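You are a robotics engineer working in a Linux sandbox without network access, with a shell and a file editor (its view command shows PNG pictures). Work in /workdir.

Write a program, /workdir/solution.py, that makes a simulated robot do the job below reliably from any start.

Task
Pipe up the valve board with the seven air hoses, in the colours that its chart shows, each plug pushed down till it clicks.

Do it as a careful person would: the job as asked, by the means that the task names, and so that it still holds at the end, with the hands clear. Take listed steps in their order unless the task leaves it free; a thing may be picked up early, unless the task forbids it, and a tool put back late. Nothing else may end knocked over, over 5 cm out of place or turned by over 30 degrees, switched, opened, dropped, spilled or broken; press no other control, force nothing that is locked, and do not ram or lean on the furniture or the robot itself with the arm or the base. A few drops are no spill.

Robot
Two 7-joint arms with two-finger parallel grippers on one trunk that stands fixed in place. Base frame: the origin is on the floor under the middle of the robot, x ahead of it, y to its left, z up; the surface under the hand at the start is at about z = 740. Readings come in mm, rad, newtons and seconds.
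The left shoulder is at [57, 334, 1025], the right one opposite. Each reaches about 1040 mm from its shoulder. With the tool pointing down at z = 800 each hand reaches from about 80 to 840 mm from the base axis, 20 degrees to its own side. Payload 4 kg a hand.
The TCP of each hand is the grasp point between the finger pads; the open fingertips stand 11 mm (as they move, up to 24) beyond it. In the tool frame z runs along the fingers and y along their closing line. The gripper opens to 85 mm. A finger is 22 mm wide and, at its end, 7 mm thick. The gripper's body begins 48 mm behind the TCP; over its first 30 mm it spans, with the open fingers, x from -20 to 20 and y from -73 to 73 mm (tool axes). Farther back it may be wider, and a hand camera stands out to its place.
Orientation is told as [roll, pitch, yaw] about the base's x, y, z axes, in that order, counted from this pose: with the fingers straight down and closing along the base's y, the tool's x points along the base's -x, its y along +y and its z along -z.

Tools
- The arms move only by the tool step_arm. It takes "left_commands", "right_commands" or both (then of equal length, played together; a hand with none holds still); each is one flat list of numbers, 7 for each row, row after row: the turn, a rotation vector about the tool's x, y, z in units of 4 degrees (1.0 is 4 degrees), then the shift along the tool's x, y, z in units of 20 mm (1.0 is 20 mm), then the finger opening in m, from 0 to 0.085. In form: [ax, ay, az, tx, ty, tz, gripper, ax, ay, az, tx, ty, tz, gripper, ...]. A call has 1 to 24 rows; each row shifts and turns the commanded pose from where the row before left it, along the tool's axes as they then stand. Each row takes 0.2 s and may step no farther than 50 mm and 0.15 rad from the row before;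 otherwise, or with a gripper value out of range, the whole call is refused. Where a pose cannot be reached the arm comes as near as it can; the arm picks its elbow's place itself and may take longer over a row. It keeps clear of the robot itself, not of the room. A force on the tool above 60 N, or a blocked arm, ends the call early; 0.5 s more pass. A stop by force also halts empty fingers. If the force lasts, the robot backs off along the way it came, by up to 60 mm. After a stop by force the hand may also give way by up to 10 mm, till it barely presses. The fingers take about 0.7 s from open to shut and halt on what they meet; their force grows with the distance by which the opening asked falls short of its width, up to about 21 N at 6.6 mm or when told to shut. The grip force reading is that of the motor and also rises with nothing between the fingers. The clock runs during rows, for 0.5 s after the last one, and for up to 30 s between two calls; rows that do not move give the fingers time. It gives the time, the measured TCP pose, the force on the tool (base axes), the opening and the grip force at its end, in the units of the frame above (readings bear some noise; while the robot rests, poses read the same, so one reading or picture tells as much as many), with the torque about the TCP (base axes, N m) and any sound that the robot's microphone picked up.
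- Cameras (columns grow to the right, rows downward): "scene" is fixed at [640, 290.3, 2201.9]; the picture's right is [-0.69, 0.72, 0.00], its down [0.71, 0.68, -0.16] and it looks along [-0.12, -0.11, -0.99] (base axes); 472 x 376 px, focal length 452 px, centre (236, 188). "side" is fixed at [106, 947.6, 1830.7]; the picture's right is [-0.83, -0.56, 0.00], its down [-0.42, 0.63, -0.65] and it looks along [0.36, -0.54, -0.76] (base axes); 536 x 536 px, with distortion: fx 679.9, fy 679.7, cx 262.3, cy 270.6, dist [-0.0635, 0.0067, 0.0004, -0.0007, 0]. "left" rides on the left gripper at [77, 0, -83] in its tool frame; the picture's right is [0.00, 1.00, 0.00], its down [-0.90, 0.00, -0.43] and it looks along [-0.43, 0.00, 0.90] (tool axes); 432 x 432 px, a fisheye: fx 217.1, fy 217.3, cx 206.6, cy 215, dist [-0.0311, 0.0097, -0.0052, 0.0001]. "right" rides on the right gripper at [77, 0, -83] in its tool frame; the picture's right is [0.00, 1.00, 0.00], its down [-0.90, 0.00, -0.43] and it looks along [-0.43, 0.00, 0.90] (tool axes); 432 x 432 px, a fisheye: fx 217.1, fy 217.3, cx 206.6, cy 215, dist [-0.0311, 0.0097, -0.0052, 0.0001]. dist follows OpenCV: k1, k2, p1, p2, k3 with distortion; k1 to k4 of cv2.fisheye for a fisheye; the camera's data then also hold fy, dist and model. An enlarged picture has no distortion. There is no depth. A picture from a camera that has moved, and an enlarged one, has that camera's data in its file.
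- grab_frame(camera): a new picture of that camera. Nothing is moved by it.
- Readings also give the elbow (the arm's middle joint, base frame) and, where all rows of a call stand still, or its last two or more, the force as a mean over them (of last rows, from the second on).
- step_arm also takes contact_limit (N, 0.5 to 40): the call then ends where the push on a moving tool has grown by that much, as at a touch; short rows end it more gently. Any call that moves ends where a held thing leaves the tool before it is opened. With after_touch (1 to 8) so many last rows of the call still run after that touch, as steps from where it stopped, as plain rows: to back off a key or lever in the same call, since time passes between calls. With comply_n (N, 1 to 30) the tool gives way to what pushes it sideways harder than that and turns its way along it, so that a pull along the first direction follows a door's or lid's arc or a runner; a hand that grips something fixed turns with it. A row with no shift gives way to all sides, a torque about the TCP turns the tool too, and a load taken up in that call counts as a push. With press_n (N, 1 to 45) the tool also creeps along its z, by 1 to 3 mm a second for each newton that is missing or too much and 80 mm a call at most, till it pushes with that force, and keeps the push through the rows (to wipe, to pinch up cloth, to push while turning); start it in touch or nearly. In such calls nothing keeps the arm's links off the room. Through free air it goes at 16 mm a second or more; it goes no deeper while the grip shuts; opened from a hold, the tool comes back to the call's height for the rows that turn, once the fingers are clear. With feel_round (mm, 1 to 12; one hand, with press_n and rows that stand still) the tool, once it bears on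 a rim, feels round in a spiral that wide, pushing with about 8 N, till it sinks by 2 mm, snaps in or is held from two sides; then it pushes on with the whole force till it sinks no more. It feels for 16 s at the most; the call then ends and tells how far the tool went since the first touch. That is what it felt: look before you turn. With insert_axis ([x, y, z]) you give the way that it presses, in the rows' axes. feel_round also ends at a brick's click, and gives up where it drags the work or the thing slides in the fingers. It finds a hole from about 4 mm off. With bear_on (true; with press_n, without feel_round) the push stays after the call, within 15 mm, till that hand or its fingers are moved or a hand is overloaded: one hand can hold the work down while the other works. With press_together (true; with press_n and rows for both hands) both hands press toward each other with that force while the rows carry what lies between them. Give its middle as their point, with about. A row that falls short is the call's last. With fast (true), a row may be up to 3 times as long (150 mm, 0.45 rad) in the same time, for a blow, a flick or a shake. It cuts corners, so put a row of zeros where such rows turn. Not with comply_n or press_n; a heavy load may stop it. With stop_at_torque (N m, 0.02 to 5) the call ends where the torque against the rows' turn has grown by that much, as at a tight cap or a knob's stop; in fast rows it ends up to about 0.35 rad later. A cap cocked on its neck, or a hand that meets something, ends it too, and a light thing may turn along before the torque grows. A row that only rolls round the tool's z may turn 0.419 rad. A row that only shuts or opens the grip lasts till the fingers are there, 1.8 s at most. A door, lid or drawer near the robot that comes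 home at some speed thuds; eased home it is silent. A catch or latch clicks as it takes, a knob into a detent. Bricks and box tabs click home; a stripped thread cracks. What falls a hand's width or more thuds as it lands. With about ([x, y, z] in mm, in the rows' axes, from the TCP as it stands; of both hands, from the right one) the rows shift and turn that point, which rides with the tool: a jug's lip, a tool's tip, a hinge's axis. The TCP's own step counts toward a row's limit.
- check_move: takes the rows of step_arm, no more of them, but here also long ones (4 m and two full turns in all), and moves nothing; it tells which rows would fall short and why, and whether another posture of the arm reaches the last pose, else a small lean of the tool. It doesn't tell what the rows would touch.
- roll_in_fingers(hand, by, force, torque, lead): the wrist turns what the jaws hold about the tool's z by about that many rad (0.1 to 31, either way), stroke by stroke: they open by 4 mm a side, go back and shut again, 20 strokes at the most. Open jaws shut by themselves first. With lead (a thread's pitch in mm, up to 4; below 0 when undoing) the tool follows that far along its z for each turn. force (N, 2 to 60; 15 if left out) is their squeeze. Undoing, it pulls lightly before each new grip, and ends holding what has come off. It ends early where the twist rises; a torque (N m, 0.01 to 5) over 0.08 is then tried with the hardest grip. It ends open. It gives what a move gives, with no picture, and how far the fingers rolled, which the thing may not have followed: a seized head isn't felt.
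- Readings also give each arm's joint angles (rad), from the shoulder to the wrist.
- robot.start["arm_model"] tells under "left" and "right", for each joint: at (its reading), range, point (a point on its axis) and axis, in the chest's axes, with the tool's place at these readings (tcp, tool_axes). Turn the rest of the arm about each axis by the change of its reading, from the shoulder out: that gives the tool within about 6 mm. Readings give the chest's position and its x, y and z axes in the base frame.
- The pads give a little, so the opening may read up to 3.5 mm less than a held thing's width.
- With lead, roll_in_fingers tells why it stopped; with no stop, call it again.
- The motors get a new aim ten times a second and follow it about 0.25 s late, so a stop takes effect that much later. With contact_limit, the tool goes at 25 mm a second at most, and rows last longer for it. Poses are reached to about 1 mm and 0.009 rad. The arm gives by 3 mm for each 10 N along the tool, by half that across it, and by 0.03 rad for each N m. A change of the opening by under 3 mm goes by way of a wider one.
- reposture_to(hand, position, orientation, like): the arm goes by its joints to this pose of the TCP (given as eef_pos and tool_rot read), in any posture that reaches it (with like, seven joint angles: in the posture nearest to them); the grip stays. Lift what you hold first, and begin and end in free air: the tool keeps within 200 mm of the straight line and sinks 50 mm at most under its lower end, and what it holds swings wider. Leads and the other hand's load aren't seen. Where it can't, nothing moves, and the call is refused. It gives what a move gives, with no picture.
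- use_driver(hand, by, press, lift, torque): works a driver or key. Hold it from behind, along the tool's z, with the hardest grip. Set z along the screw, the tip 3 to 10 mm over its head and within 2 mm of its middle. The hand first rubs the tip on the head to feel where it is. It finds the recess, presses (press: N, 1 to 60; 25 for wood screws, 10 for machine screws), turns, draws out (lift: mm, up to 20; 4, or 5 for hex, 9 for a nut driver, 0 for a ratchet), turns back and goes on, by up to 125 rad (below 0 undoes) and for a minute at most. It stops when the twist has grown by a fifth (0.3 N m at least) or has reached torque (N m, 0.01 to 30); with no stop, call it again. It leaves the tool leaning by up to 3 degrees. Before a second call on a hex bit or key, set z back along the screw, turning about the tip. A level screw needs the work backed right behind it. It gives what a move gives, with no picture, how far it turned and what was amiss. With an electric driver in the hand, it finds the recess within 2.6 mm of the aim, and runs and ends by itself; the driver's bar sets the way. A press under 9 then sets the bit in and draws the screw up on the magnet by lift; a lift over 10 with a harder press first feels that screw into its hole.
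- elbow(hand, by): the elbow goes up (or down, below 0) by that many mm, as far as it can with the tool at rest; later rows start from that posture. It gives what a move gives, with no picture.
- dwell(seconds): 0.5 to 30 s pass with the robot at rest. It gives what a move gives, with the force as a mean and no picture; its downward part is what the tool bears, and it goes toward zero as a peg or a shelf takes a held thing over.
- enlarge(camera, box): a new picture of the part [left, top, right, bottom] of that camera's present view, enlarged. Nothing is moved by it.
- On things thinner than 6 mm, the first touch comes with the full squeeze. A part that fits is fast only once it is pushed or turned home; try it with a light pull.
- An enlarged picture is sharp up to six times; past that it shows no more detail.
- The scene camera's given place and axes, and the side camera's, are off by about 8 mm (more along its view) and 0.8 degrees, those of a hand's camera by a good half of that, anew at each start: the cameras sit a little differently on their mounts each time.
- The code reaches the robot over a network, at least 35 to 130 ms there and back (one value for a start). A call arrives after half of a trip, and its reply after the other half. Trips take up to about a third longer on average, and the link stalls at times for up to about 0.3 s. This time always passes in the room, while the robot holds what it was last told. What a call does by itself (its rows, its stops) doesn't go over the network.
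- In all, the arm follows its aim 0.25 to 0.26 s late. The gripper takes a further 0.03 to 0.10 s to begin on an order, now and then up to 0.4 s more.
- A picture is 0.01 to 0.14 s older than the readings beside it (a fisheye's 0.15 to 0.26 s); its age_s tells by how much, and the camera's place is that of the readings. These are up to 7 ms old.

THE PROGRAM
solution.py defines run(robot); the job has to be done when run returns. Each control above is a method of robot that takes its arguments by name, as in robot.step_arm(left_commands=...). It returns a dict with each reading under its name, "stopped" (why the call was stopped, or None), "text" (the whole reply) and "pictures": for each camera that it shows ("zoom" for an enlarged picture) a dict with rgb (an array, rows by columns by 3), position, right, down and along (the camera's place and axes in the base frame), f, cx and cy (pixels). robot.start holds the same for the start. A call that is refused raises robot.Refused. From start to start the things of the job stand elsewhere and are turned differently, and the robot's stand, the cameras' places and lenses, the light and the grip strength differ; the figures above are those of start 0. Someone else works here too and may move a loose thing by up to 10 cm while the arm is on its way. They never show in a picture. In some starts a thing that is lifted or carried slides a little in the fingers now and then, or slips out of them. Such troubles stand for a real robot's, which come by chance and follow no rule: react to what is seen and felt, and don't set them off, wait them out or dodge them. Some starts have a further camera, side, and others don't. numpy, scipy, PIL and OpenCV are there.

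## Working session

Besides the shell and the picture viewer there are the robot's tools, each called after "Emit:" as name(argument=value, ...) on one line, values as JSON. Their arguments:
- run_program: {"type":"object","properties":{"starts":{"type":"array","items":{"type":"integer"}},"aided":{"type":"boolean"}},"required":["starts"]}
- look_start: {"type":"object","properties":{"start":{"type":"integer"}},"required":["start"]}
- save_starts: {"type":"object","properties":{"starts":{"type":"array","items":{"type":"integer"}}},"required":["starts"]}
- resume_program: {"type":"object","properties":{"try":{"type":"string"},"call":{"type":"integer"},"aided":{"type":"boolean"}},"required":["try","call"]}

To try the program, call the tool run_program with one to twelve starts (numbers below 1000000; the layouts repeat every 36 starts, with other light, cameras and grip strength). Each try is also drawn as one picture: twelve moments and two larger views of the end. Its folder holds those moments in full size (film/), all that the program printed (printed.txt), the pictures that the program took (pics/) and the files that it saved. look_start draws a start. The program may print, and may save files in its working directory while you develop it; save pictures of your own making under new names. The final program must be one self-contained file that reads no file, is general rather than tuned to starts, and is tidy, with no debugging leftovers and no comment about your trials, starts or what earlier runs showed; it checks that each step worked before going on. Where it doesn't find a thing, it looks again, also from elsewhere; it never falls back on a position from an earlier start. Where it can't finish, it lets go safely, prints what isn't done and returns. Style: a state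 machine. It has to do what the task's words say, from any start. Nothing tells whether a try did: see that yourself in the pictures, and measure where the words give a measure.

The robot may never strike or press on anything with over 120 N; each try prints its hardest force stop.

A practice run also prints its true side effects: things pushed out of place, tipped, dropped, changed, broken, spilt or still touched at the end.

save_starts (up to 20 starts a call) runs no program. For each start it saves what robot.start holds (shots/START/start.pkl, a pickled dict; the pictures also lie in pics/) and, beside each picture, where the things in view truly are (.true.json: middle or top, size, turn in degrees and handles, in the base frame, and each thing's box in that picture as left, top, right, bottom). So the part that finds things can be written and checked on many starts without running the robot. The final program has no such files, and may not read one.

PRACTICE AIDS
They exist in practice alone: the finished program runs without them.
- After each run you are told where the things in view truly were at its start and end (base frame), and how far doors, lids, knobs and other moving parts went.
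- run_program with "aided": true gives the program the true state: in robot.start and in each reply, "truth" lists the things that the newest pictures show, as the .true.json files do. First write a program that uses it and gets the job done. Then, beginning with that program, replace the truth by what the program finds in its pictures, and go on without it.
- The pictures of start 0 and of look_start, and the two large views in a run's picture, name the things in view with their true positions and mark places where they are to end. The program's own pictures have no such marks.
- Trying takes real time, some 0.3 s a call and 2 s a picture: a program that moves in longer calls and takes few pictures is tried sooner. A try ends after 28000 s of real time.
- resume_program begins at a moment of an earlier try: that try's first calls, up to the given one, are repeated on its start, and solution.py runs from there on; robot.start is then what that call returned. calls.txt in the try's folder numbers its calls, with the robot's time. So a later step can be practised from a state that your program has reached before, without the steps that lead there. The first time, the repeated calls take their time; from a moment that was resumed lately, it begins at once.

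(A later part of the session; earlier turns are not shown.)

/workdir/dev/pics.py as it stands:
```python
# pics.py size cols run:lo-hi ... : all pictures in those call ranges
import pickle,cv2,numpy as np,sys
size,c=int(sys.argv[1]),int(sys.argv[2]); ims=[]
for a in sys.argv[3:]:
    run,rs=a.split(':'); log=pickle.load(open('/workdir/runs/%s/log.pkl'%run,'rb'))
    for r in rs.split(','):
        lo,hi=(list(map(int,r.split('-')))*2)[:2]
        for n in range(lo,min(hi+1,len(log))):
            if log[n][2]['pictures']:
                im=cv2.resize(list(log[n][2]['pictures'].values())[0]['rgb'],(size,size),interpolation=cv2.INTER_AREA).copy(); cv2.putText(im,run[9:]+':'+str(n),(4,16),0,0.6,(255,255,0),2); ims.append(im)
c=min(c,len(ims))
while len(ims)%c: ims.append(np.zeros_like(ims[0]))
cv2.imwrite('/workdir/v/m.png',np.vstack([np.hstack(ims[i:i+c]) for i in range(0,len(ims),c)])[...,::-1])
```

Emit:
run_program(starts=[7,13,14,15,17,24,26,28,31], aided=true)

```text
start 7: the program ran to its end; ended at 66 s after 40 calls; force stops 0; side effects: ah blue1 a is still touched; picture: runs/028_start7/film.png
truly, at the start (base frame, mm): red air hose middle [308.0, 390.0, 743.0]; red hose plug middle [333.0, 280.0, 746.0], turned -157.0 degrees; red hose plug middle [370.0, 295.0, 746.0], turned -157.0 degrees; blue air hose middle [505.0, 421.0, 745.0]; blue hose plug middle [450.0, 323.0, 746.0], turned -23.0 degrees; blue hose plug middle [479.0, 311.0, 746.0], turned -20.0 degrees; blue air hose middle [533.0, -282.0, 743.0]; blue hose plug middle [483.0, -180.0, 746.0], turned -164.0 degrees; blue hose plug middle [521.0, -169.0, 746.0], turned 16.0 degrees; blue air hose middle [623.0, 460.0, 743.0]; blue hose plug middle [605.0, 348.0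, 746.0], turned -180.0 degrees; blue hose plug middle [645.0, 349.0, 746.0], turned 1.0 degrees; white air hose middle [348.0, -307.0, 743.0]; white hose plug middle [344.0, -193.0, 746.0], turned 171.0 degrees; white hose plug middle [384.0, -199.0, 746.0], turned 171.0 degrees; white air hose middle [526.0, 451.0, 745.0]
truly, at the end (base frame, mm): red air hose middle [308.0, 390.0, 743.0]; red hose plug middle [333.0, 280.0, 747.0], turned -157.0 degrees; red hose plug middle [370.0, 295.0, 746.0], turned -157.0 degrees; blue air hose middle [499.0, 316.0, 989.0]; blue hose plug middle [512.0, 273.0, 1182.0], turned 88.0 degrees; blue hose plug middle [517.0, 335.0, 792.0], turned 85.0 degrees; blue air hose middle [533.0, -282.0, 743.0]; blue hose plug middle [483.0, -180.0, 746.0], turned -164.0 degrees; blue hose plug middle [521.0, -169.0, 746.0], turned 16.0 degrees; blue air hose middle [623.0, 460.0, 743.0]; blue hose plug middle [605.0, 348.0, 746.0], turned -180.0 degrees; blue hose plug middle [645.0, 349.0, 746.0], turned 1.0 degrees; white air hose middle [348.0, -307.0, 743.0]; white hose plug middle [344.0, -193.0, 746.0], turned 171.0 degrees; white hose plug middle [384.0, -199.0, 746.0], turned 171.0 degrees; white air hose middle [399.0, 347.0, 747.0]

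start 13: the program ran to its end; ended at 67 s after 41 calls; force stops 0; side effects: ah blue3 b is still touched; picture: runs/028_start13/film.png
truly, at the start (base frame, mm): red air hose middle [461.0, 444.0, 743.0]; red hose plug middle [420.0, 338.0, 746.0], turned 169.0 degrees; red hose plug middle [460.0, 330.0, 746.0], turned -10.0 degrees; blue air hose middle [527.0, 450.0, 743.0]; blue hose plug middle [500.0, 340.0, 746.0], turned 176.0 degrees; blue hose plug middle [540.0, 337.0, 746.0], turned -3.0 degrees; blue air hose middle [441.0, -293.0, 744.0]; blue hose plug middle [476.0, -185.0, 746.0], turned 150.0 degrees; blue hose plug middle [518.0, -206.0, 746.0], turned 149.0 degrees; blue air hose middle [650.0, 424.0, 744.0]; blue hose plug middle [667.0, 315.0, 746.0], turned 18.0 degrees; blue hose plug middle [703.0, 320.0, 746.0], turned 20.0 degrees; white air hose middle [418.0, -316.0, 744.0]; white hose plug middle [387.0, -200.0, 746.0], turned -168.0 degrees; white hose plug middle [420.0, -210.0, 747.0], turned -155.0 degrees; white air hose middle [595.0, 420.0, 743.0]
truly, at the end (base frame, mm): red air hose middle [461.0, 444.0, 743.0]; red hose plug middle [420.0, 338.0, 746.0], turned 169.0 degrees; red hose plug middle [460.0, 330.0, 746.0], turned -10.0 degrees; blue air hose middle [527.0, 450.0, 743.0]; blue hose plug middle [500.0, 340.0, 746.0], turned 176.0 degrees; blue hose plug middle [540.0, 337.0, 746.0], turned -3.0 degrees; blue air hose middle [502.0, -174.0, 988.0]; blue hose plug middle [463.0, -156.0, 790.0], turned 81.0 degrees; blue hose plug middle [516.0, -153.0, 1184.0], turned 95.0 degrees; blue air hose middle [650.0, 424.0, 744.0]; blue hose plug middle [667.0, 315.0, 746.0], turned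 18.0 degrees; blue hose plug middle [703.0, 320.0, 746.0], turned 20.0 degrees; white air hose middle [559.0, -242.0, 747.0]; white hose plug middle [452.0, -227.0, 747.0], turned 92.0 degrees; white hose plug middle [456.0, -198.0, 748.0], turned -38.0 degrees; white air hose middle [595.0, 420.0, 743.0]

start 14: the program ran to its end; ended at 48 s after 24 calls; force stops 0; side effects: none; picture: runs/028_start14/film.png
truly, at the start (base frame, mm): red air hose middle [475.0, 428.0, 743.0]; red hose plug middle [404.0, 341.0, 746.0], turned -25.0 degrees; red hose plug middle [444.0, 317.0, 746.0], turned 151.0 degrees; blue air hose middle [507.0, 471.0, 744.0]; blue hose plug middle [498.0, 358.0, 747.0], turned -9.0 degrees; blue hose plug middle [549.0, 362.0, 746.0], turned 12.0 degrees; blue air hose middle [563.0, -276.0, 743.0]; blue hose plug middle [550.0, -163.0, 746.0], turned 176.0 degrees; blue hose plug middle [590.0, -165.0, 746.0], turned -3.0 degrees; blue air hose middle [664.0, 453.0, 743.0]; blue hose plug middle [667.0, 339.0, 746.0], turned -169.0 degrees; blue hose plug middle [706.0, 348.0, 746.0], turned 12.0 degrees; white air hose middle [500.0, -324.0, 743.0]; white hose plug middle [452.0, -221.0, 746.0], turned -165.0 degrees; white hose plug middle [490.0, -211.0, 746.0], turned -165.0 degrees; white air hose middle [586.0, 459.0, 743.0]
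truly, at the end (base frame, mm): red air hose middle [475.0, 428.0, 743.0]; red hose plug middle [404.0, 341.0, 746.0], turned -25.0 degrees; red hose plug middle [444.0, 317.0, 746.0], turned 151.0 degrees; blue air hose middle [507.0, 471.0, 744.0]; blue hose plug middle [498.0, 358.0, 747.0], turned -9.0 degrees; blue hose plug middle [549.0, 362.0, 746.0], turned 12.0 degrees; blue air hose middle [563.0, -276.0, 743.0]; blue hose plug middle [550.0, -163.0, 746.0], turned 176.0 degrees; blue hose plug middle [590.0, -165.0, 746.0], turned -3.0 degrees; blue air hose middle [664.0, 453.0, 743.0]; blue hose plug middle [667.0, 339.0, 746.0], turned -169.0 degrees; blue hose plug middle [706.0, 348.0, 746.0], turned 12.0 degrees; white air hose middle [500.0, -324.0, 743.0]; white hose plug middle [452.0, -221.0, 746.0], turned -165.0 degrees; white hose plug middle [490.0, -211.0, 746.0], turned -165.0 degrees; white air hose middle [586.0, 459.0, 743.0]

start 15: the program ran to its end; ended at 55 s after 31 calls; force stops 0; side effects: none; picture: runs/028_start15/film.png
truly, at the start (base frame, mm): red air hose middle [514.0, 395.0, 745.0]; red hose plug middle [452.0, 300.0, 747.0], turned 169.0 degrees; red hose plug middle [495.0, 281.0, 747.0], turned 172.0 degrees; blue air hose middle [512.0, 375.0, 744.0]; blue hose plug middle [536.0, 250.0, 746.0], turned -164.0 degrees; blue hose plug middle [577.0, 296.0, 746.0], turned -160.0 degrees; blue air hose middle [565.0, -332.0, 743.0]; blue hose plug middle [573.0, -218.0, 746.0], turned 165.0 degrees; blue hose plug middle [612.0, -228.0, 746.0], turned -14.0 degrees; blue air hose middle [700.0, 358.0, 743.0]; blue hose plug middle [705.0, 245.0, 746.0], turned -168.0 degrees; blue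 hose plug middle [744.0, 254.0, 746.0], turned 13.0 degrees; white air hose middle [453.0, -330.0, 743.0]; white hose plug middle [430.0, -218.0, 746.0], turned -179.0 degrees; white hose plug middle [470.0, -218.0, 746.0], turned -179.0 degrees; white air hose middle [618.0, 396.0, 743.0]
truly, at the end (base frame, mm): red air hose middle [514.0, 395.0, 745.0]; red hose plug middle [452.0, 300.0, 747.0], turned 169.0 degrees; red hose plug middle [495.0, 281.0, 747.0], turned 172.0 degrees; blue air hose middle [512.0, 375.0, 744.0]; blue hose plug middle [536.0, 250.0, 746.0], turned -164.0 degrees; blue hose plug middle [577.0, 296.0, 746.0], turned -160.0 degrees; blue air hose middle [565.0, -332.0, 743.0]; blue hose plug middle [573.0, -218.0, 746.0], turned 165.0 degrees; blue hose plug middle [612.0, -228.0, 746.0], turned -14.0 degrees; blue air hose middle [700.0, 358.0, 743.0]; blue hose plug middle [705.0, 245.0, 746.0], turned -168.0 degrees; blue hose plug middle [744.0, 254.0, 746.0], turned 13.0 degrees; white air hose middle [453.0, -330.0, 743.0]; white hose plug middle [430.0, -218.0, 746.0], turned -179.0 degrees; white hose plug middle [470.0, -218.0, 746.0], turned -179.0 degrees; white air hose middle [618.0, 396.0, 743.0]
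CRASH one:
       ~~~~~~~~~~~^^
  File "solution.py", line 1190, in anchor
    return next((self.board.port(port) for port in self.ports.values() if port in self.seated), None)
                                                   ^^^^^^^^^^^^^^^^^
AttributeError: 'NoneType' object has no attribute 'values'

start 17: the program ran to its end; ended at 65 s after 40 calls; force stops 0; side effects: ah white4 a is still touched; picture: runs/028_start17/film.png
truly, at the start (base frame, mm): red air hose middle [445.0, 418.0, 743.0]; red hose plug middle [430.0, 305.0, 746.0], turned -178.0 degrees; red hose plug middle [470.0, 307.0, 746.0], turned 3.0 degrees; blue air hose middle [514.0, 411.0, 743.0]; blue hose plug middle [519.0, 298.0, 746.0], turned -168.0 degrees; blue hose plug middle [558.0, 306.0, 746.0], turned 13.0 degrees; blue air hose middle [591.0, -324.0, 743.0]; blue hose plug middle [566.0, -213.0, 746.0], turned -178.0 degrees; blue hose plug middle [606.0, -211.0, 746.0], turned 3.0 degrees; blue air hose middle [655.0, 439.0, 745.0]; blue hose plug middle [705.0, 337.0, 747.0], turned -132.0 degrees; blue hose plug middle [743.0, 366.0, 747.0], turned -132.0 degrees; white air hose middle [465.0, -302.0, 743.0]; white hose plug middle [473.0, -189.0, 746.0], turned 165.0 degrees; white hose plug middle [512.0, -199.0, 746.0], turned 165.0 degrees; white air hose middle [678.0, 424.0, 744.0]
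truly, at the end (base frame, mm): red air hose middle [445.0, 418.0, 743.0]; red hose plug middle [430.0, 305.0, 746.0], turned -178.0 degrees; red hose plug middle [470.0, 307.0, 746.0], turned 3.0 degrees; blue air hose middle [514.0, 411.0, 743.0]; blue hose plug middle [519.0, 298.0, 746.0], turned -168.0 degrees; blue hose plug middle [558.0, 306.0, 746.0], turned 13.0 degrees; blue air hose middle [591.0, -324.0, 743.0]; blue hose plug middle [566.0, -213.0, 746.0], turned -178.0 degrees; blue hose plug middle [606.0, -211.0, 746.0], turned 3.0 degrees; blue air hose middle [635.0, 436.0, 743.0]; blue hose plug middle [616.0, 310.0, 747.0], turned 4.0 degrees; blue hose plug middle [743.0, 368.0, 747.0], turned -134.0 degrees; white air hose middle [465.0, -302.0, 743.0]; white hose plug middle [473.0, -189.0, 746.0], turned 165.0 degrees; white hose plug middle [512.0, -199.0, 746.0], turned 165.0 degrees; white air hose middle [497.0, 310.0, 992.0]

start 24: the program ran to its end; ended at 48 s after 24 calls; force stops 0; side effects: none; picture: runs/028_start24/film.png
truly, at the start (base frame, mm): red air hose middle [382.0, 323.0, 743.0]; red hose plug middle [359.0, 213.0, 746.0], turned -2.0 degrees; red hose plug middle [397.0, 210.0, 746.0], turned -1.0 degrees; blue air hose middle [419.0, 319.0, 745.0]; blue hose plug middle [463.0, 207.0, 746.0], turned 27.0 degrees; blue hose plug middle [483.0, 239.0, 746.0], turned 20.0 degrees; blue air hose middle [482.0, -407.0, 743.0]; blue hose plug middle [496.0, -294.0, 746.0], turned 162.0 degrees; blue hose plug middle [534.0, -305.0, 746.0], turned -17.0 degrees; blue air hose middle [651.0, 301.0, 743.0]; blue hose plug middle [625.0, 191.0, 746.0], turned 177.0 degrees; blue hose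 plug middle [665.0, 189.0, 746.0], turned -2.0 degrees; white air hose middle [361.0, -426.0, 743.0]; white hose plug middle [395.0, -317.0, 746.0], turned 152.0 degrees; white hose plug middle [430.0, -336.0, 746.0], turned 152.0 degrees; white air hose middle [520.0, 320.0, 743.0]
truly, at the end (base frame, mm): red air hose middle [382.0, 323.0, 743.0]; red hose plug middle [359.0, 213.0, 746.0], turned -2.0 degrees; red hose plug middle [397.0, 210.0, 746.0], turned -1.0 degrees; blue air hose middle [419.0, 319.0, 745.0]; blue hose plug middle [463.0, 207.0, 746.0], turned 27.0 degrees; blue hose plug middle [483.0, 239.0, 746.0], turned 20.0 degrees; blue air hose middle [482.0, -407.0, 743.0]; blue hose plug middle [496.0, -294.0, 746.0], turned 162.0 degrees; blue hose plug middle [534.0, -305.0, 746.0], turned -17.0 degrees; blue air hose middle [651.0, 301.0, 743.0]; blue hose plug middle [625.0, 191.0, 746.0], turned 177.0 degrees; blue hose plug middle [665.0, 189.0, 746.0], turned -2.0 degrees; white air hose middle [361.0, -426.0, 743.0]; white hose plug middle [395.0, -317.0, 746.0], turned 152.0 degrees; white hose plug middle [430.0, -336.0, 746.0], turned 152.0 degrees; white air hose middle [520.0, 320.0, 743.0]

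start 26: the program ran to its end; ended at 60 s after 25 calls; force stops 0; side effects: none; picture: runs/028_start26/film.png
truly, at the start (base frame, mm): red air hose middle [519.0, 430.0, 745.0]; red hose plug middle [459.0, 330.0, 746.0], turned 147.0 degrees; red hose plug middle [488.0, 334.0, 748.0], turned -50.0 degrees; blue air hose middle [549.0, 449.0, 744.0]; blue hose plug middle [536.0, 343.0, 746.0], turned 6.0 degrees; blue hose plug middle [570.0, 332.0, 746.0], turned 2.0 degrees; blue air hose middle [644.0, -278.0, 743.0]; blue hose plug middle [595.0, -175.0, 746.0], turned -165.0 degrees; blue hose plug middle [633.0, -164.0, 746.0], turned 16.0 degrees; blue air hose middle [724.0, 441.0, 743.0]; blue hose plug middle [700.0, 330.0, 746.0], turned 177.0 degrees; blue hose plug middle [740.0, 328.0, 746.0], turned -2.0 degrees; white air hose middle [491.0, -327.0, 743.0]; white hose plug middle [475.0, -214.0, 746.0], turned 178.0 degrees; white hose plug middle [515.0, -216.0, 746.0], turned 178.0 degrees; white air hose middle [633.0, 465.0, 743.0]
truly, at the end (base frame, mm): red air hose middle [519.0, 430.0, 745.0]; red hose plug middle [459.0, 330.0, 746.0], turned 147.0 degrees; red hose plug middle [488.0, 334.0, 748.0], turned -50.0 degrees; blue air hose middle [549.0, 449.0, 744.0]; blue hose plug middle [536.0, 343.0, 746.0], turned 6.0 degrees; blue hose plug middle [570.0, 332.0, 746.0], turned 2.0 degrees; blue air hose middle [644.0, -278.0, 743.0]; blue hose plug middle [595.0, -175.0, 746.0], turned -165.0 degrees; blue hose plug middle [633.0, -164.0, 746.0], turned 16.0 degrees; blue air hose middle [724.0, 441.0, 743.0]; blue hose plug middle [700.0, 330.0, 746.0], turned 177.0 degrees; blue hose plug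 middle [740.0, 328.0, 746.0], turned -2.0 degrees; white air hose middle [491.0, -327.0, 743.0]; white hose plug middle [475.0, -214.0, 746.0], turned 178.0 degrees; white hose plug middle [515.0, -216.0, 746.0], turned 178.0 degrees; white air hose middle [633.0, 465.0, 743.0]

start 28: the program ran to its end; ended at 66 s after 38 calls; force stops 0; side effects: ah white4 a is still touched; picture: runs/028_start28/film.png
truly, at the start (base frame, mm): red air hose middle [443.0, 372.0, 743.0]; red hose plug middle [389.0, 272.0, 746.0], turned 14.0 degrees; red hose plug middle [427.0, 260.0, 746.0], turned -18.0 degrees; blue air hose middle [536.0, 394.0, 746.0]; blue hose plug middle [476.0, 293.0, 747.0], turned 165.0 degrees; blue hose plug middle [528.0, 283.0, 746.0], turned 169.0 degrees; blue air hose middle [476.0, -326.0, 743.0]; blue hose plug middle [463.0, -213.0, 746.0], turned 176.0 degrees; blue hose plug middle [503.0, -215.0, 746.0], turned -3.0 degrees; blue air hose middle [641.0, 387.0, 743.0]; blue hose plug middle [659.0, 275.0, 746.0], turned -161.0 degrees; blue hose plug middle [697.0, 288.0, 746.0], turned 20.0 degrees; white air hose middle [386.0, -335.0, 743.0]; white hose plug middle [366.0, -223.0, 746.0], turned -180.0 degrees; white hose plug middle [406.0, -223.0, 746.0], turned 180.0 degrees; white air hose middle [542.0, 357.0, 743.0]
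truly, at the end (base frame, mm): red air hose middle [443.0, 372.0, 743.0]; red hose plug middle [389.0, 272.0, 746.0], turned 14.0 degrees; red hose plug middle [427.0, 260.0, 746.0], turned -18.0 degrees; blue air hose middle [621.0, 252.0, 754.0]; blue hose plug middle [559.0, 335.0, 747.0], turned 57.0 degrees; blue hose plug middle [609.0, 357.0, 747.0], turned -115.0 degrees; blue air hose middle [476.0, -326.0, 743.0]; blue hose plug middle [463.0, -213.0, 746.0], turned 176.0 degrees; blue hose plug middle [503.0, -215.0, 746.0], turned -3.0 degrees; blue air hose middle [641.0, 387.0, 743.0]; blue hose plug middle [659.0, 275.0, 746.0], turned -161.0 degrees; blue hose plug middle [697.0, 288.0, 746.0], turned 20.0 degrees; white air hose middle [386.0, -335.0, 743.0]; white hose plug middle [366.0, -223.0, 746.0], turned -180.0 degrees; white hose plug middle [406.0, -223.0, 746.0], turned 180.0 degrees; white air hose middle [512.0, 249.0, 991.0]

start 31: the program ran to its end; ended at 66 s after 38 calls; force stops 0; side effects: ah blue3 a is still touched; picture: runs/028_start31/film.png
truly, at the start (base frame, mm): red air hose middle [361.0, 351.0, 743.0]; red hose plug middle [327.0, 243.0, 746.0], turned 172.0 degrees; red hose plug middle [367.0, 238.0, 746.0], turned -7.0 degrees; blue air hose middle [452.0, 342.0, 743.0]; blue hose plug middle [440.0, 229.0, 746.0], turned -177.0 degrees; blue hose plug middle [480.0, 232.0, 746.0], turned 4.0 degrees; blue air hose middle [504.0, -403.0, 744.0]; blue hose plug middle [494.0, -290.0, 747.0], turned -139.0 degrees; blue hose plug middle [532.0, -293.0, 746.0], turned -1.0 degrees; blue air hose middle [685.0, 320.0, 743.0]; blue hose plug middle [625.0, 225.0, 746.0], turned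 158.0 degrees; blue hose plug middle [661.0, 208.0, 746.0], turned -21.0 degrees; white air hose middle [467.0, -377.0, 744.0]; white hose plug middle [403.0, -283.0, 746.0], turned -157.0 degrees; white hose plug middle [439.0, -266.0, 746.0], turned -156.0 degrees; white air hose middle [536.0, 313.0, 743.0]
truly, at the end (base frame, mm): red air hose middle [361.0, 351.0, 743.0]; red hose plug middle [327.0, 243.0, 746.0], turned 172.0 degrees; red hose plug middle [367.0, 238.0, 746.0], turned -7.0 degrees; blue air hose middle [452.0, 342.0, 743.0]; blue hose plug middle [440.0, 229.0, 746.0], turned -177.0 degrees; blue hose plug middle [480.0, 232.0, 746.0], turned 4.0 degrees; blue air hose middle [495.0, -274.0, 990.0]; blue hose plug middle [512.0, -247.0, 1185.0], turned 81.0 degrees; blue hose plug middle [506.0, -268.0, 788.0], turned 86.0 degrees; blue air hose middle [685.0, 320.0, 743.0]; blue hose plug middle [625.0, 225.0, 746.0], turned 158.0 degrees; blue hose plug middle [661.0, 208.0, 746.0], turned -21.0 degrees; white air hose middle [492.0, -347.0, 743.0]; white hose plug middle [403.0, -280.0, 747.0], turned 36.0 degrees; white hose plug middle [429.0, -249.0, 747.0], turned -141.0 degrees; white air hose middle [536.0, 313.0, 743.0]
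```

```bash
cd /workdir; for s in 7 13 14 15 17 24 26 28 31; do echo $s $(grep -E "LIFT|survey|TROUBLE|look|heard" runs/028_start$s/notes.txt | cut -c15- | sed -E "s/\{.*\}//; s/[(),']//g; s/(blue|white|red)/\U&/g; s/LUE|HITE|ED//g; s/survey//; s/\| T-e.*//; s/ +/ /g"); done; python3 dev/pics.py 250 5 028_start7:40 028_start13:41 028_start17:40 028_start28:38 028_start31:38  028_start15:16-31
```

```text
7 left [W 2 OUUO B 2 UUOO R 2 B 2 W 1 ] right [W 2 W 2 B 2 ] LIFT choice 1.0004715911530695 left <B [444.2 313.4 746.5] az-110 dip0 s0.73> [2.0 2.0 2.0 1.0] first look <B [445.7 312.7 744.2] az-114 dip-3 s0.97> second look <B [445.1 312.5 745.9] az-114 dip-1 s0.73> LIFT low [b 990]
13 left [W 2 UU B 2 OO B 2 R 2 ] right [W 2 W 2 OUOU B 2 OUOU] LIFT choice 3.0 right <B [ 523.9 -193.6 746.5] az60 dip-0 s0.66> [3.0 4.0 3.0 4.0] first look <B [ 525. -195.2 747.2] az60 dip-3 s1.00> second look <B [ 524.8 -194.5 749. ] az60 dip-3 s0.94> LIFT low [b 989]
14 left [W 2 R 2 UU B 2 B 2 OO] right [W 1 W 2 B 2 ]
15 left [W 2 B 2 UOUU B 2 R 2 OUOO W 1 ] right [W 2 W 2 B 2 ] LIFT choice 2.0 left <R [447.2 288.4 746.5] az-110 dip0 s0.72> [3.0 3.0 2.0 2.0] first look <R [455.4 293.3 731.8] az-105 dip15 s0.97> second look <R [454.6 293.9 734.5] az-97 dip33 s0.17> TROUBLE the two looks at the plug disagree
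17 left [W 2 OUUU B 2 B 2 OUOO R 2 ] right [W 2 W 2 B 2 W 1 W 1 ] LIFT choice 1.0 left <W [609.4 319.6 746.5] az-110 dip0 s1.07> [1.0 2.0 2.0 2.0] first look <W [609. 320. 748.1] az-113 dip-4 s0.89> second look <W [610.2 320.7 745.7] az-111 dip0 s0.74> LIFT low [w 992]
24 left [W 2 B 2 R 2 UU B 2 OO] right [W 2 W 2 B 2 ]
26 left [W 2 B 2 OU B 2 R 2 OU B 1 ] right [W 2 W 2 B 2 ]
28 left [W 2 OUOU B 2 UOUO B 2 R 2 ] right [W 2 W 2 B 2 W 1 ] LIFT choice 3.0 left <W [569.5 238.1 746.5] az-60 dip0 s0.98> [3.0 4.0 4.2 3.0] first look <W [569.6 233.5 749.2] az-66 dip-5 s0.87> second look <W [569.8 233. 749.7] az-65 dip-4 s0.66> LIFT low [b 754 w 991]
31 left [W 2 R 2 B 2 B 2 W 1 ] right [W 2 W 2 OU B 2 UO] LIFT choice 1.0 right <B [ 492.8 -278.7 746.5] az90 dip-0 s0.81> [1.0 2.0 2.0 1.0] first look <B [ 494.8 -279.4 745.6] az88 dip-0 s1.00> second look <B [ 494.6 -278.9 746.4] az87 dip1 s1.00> LIFT low [b 990]
```

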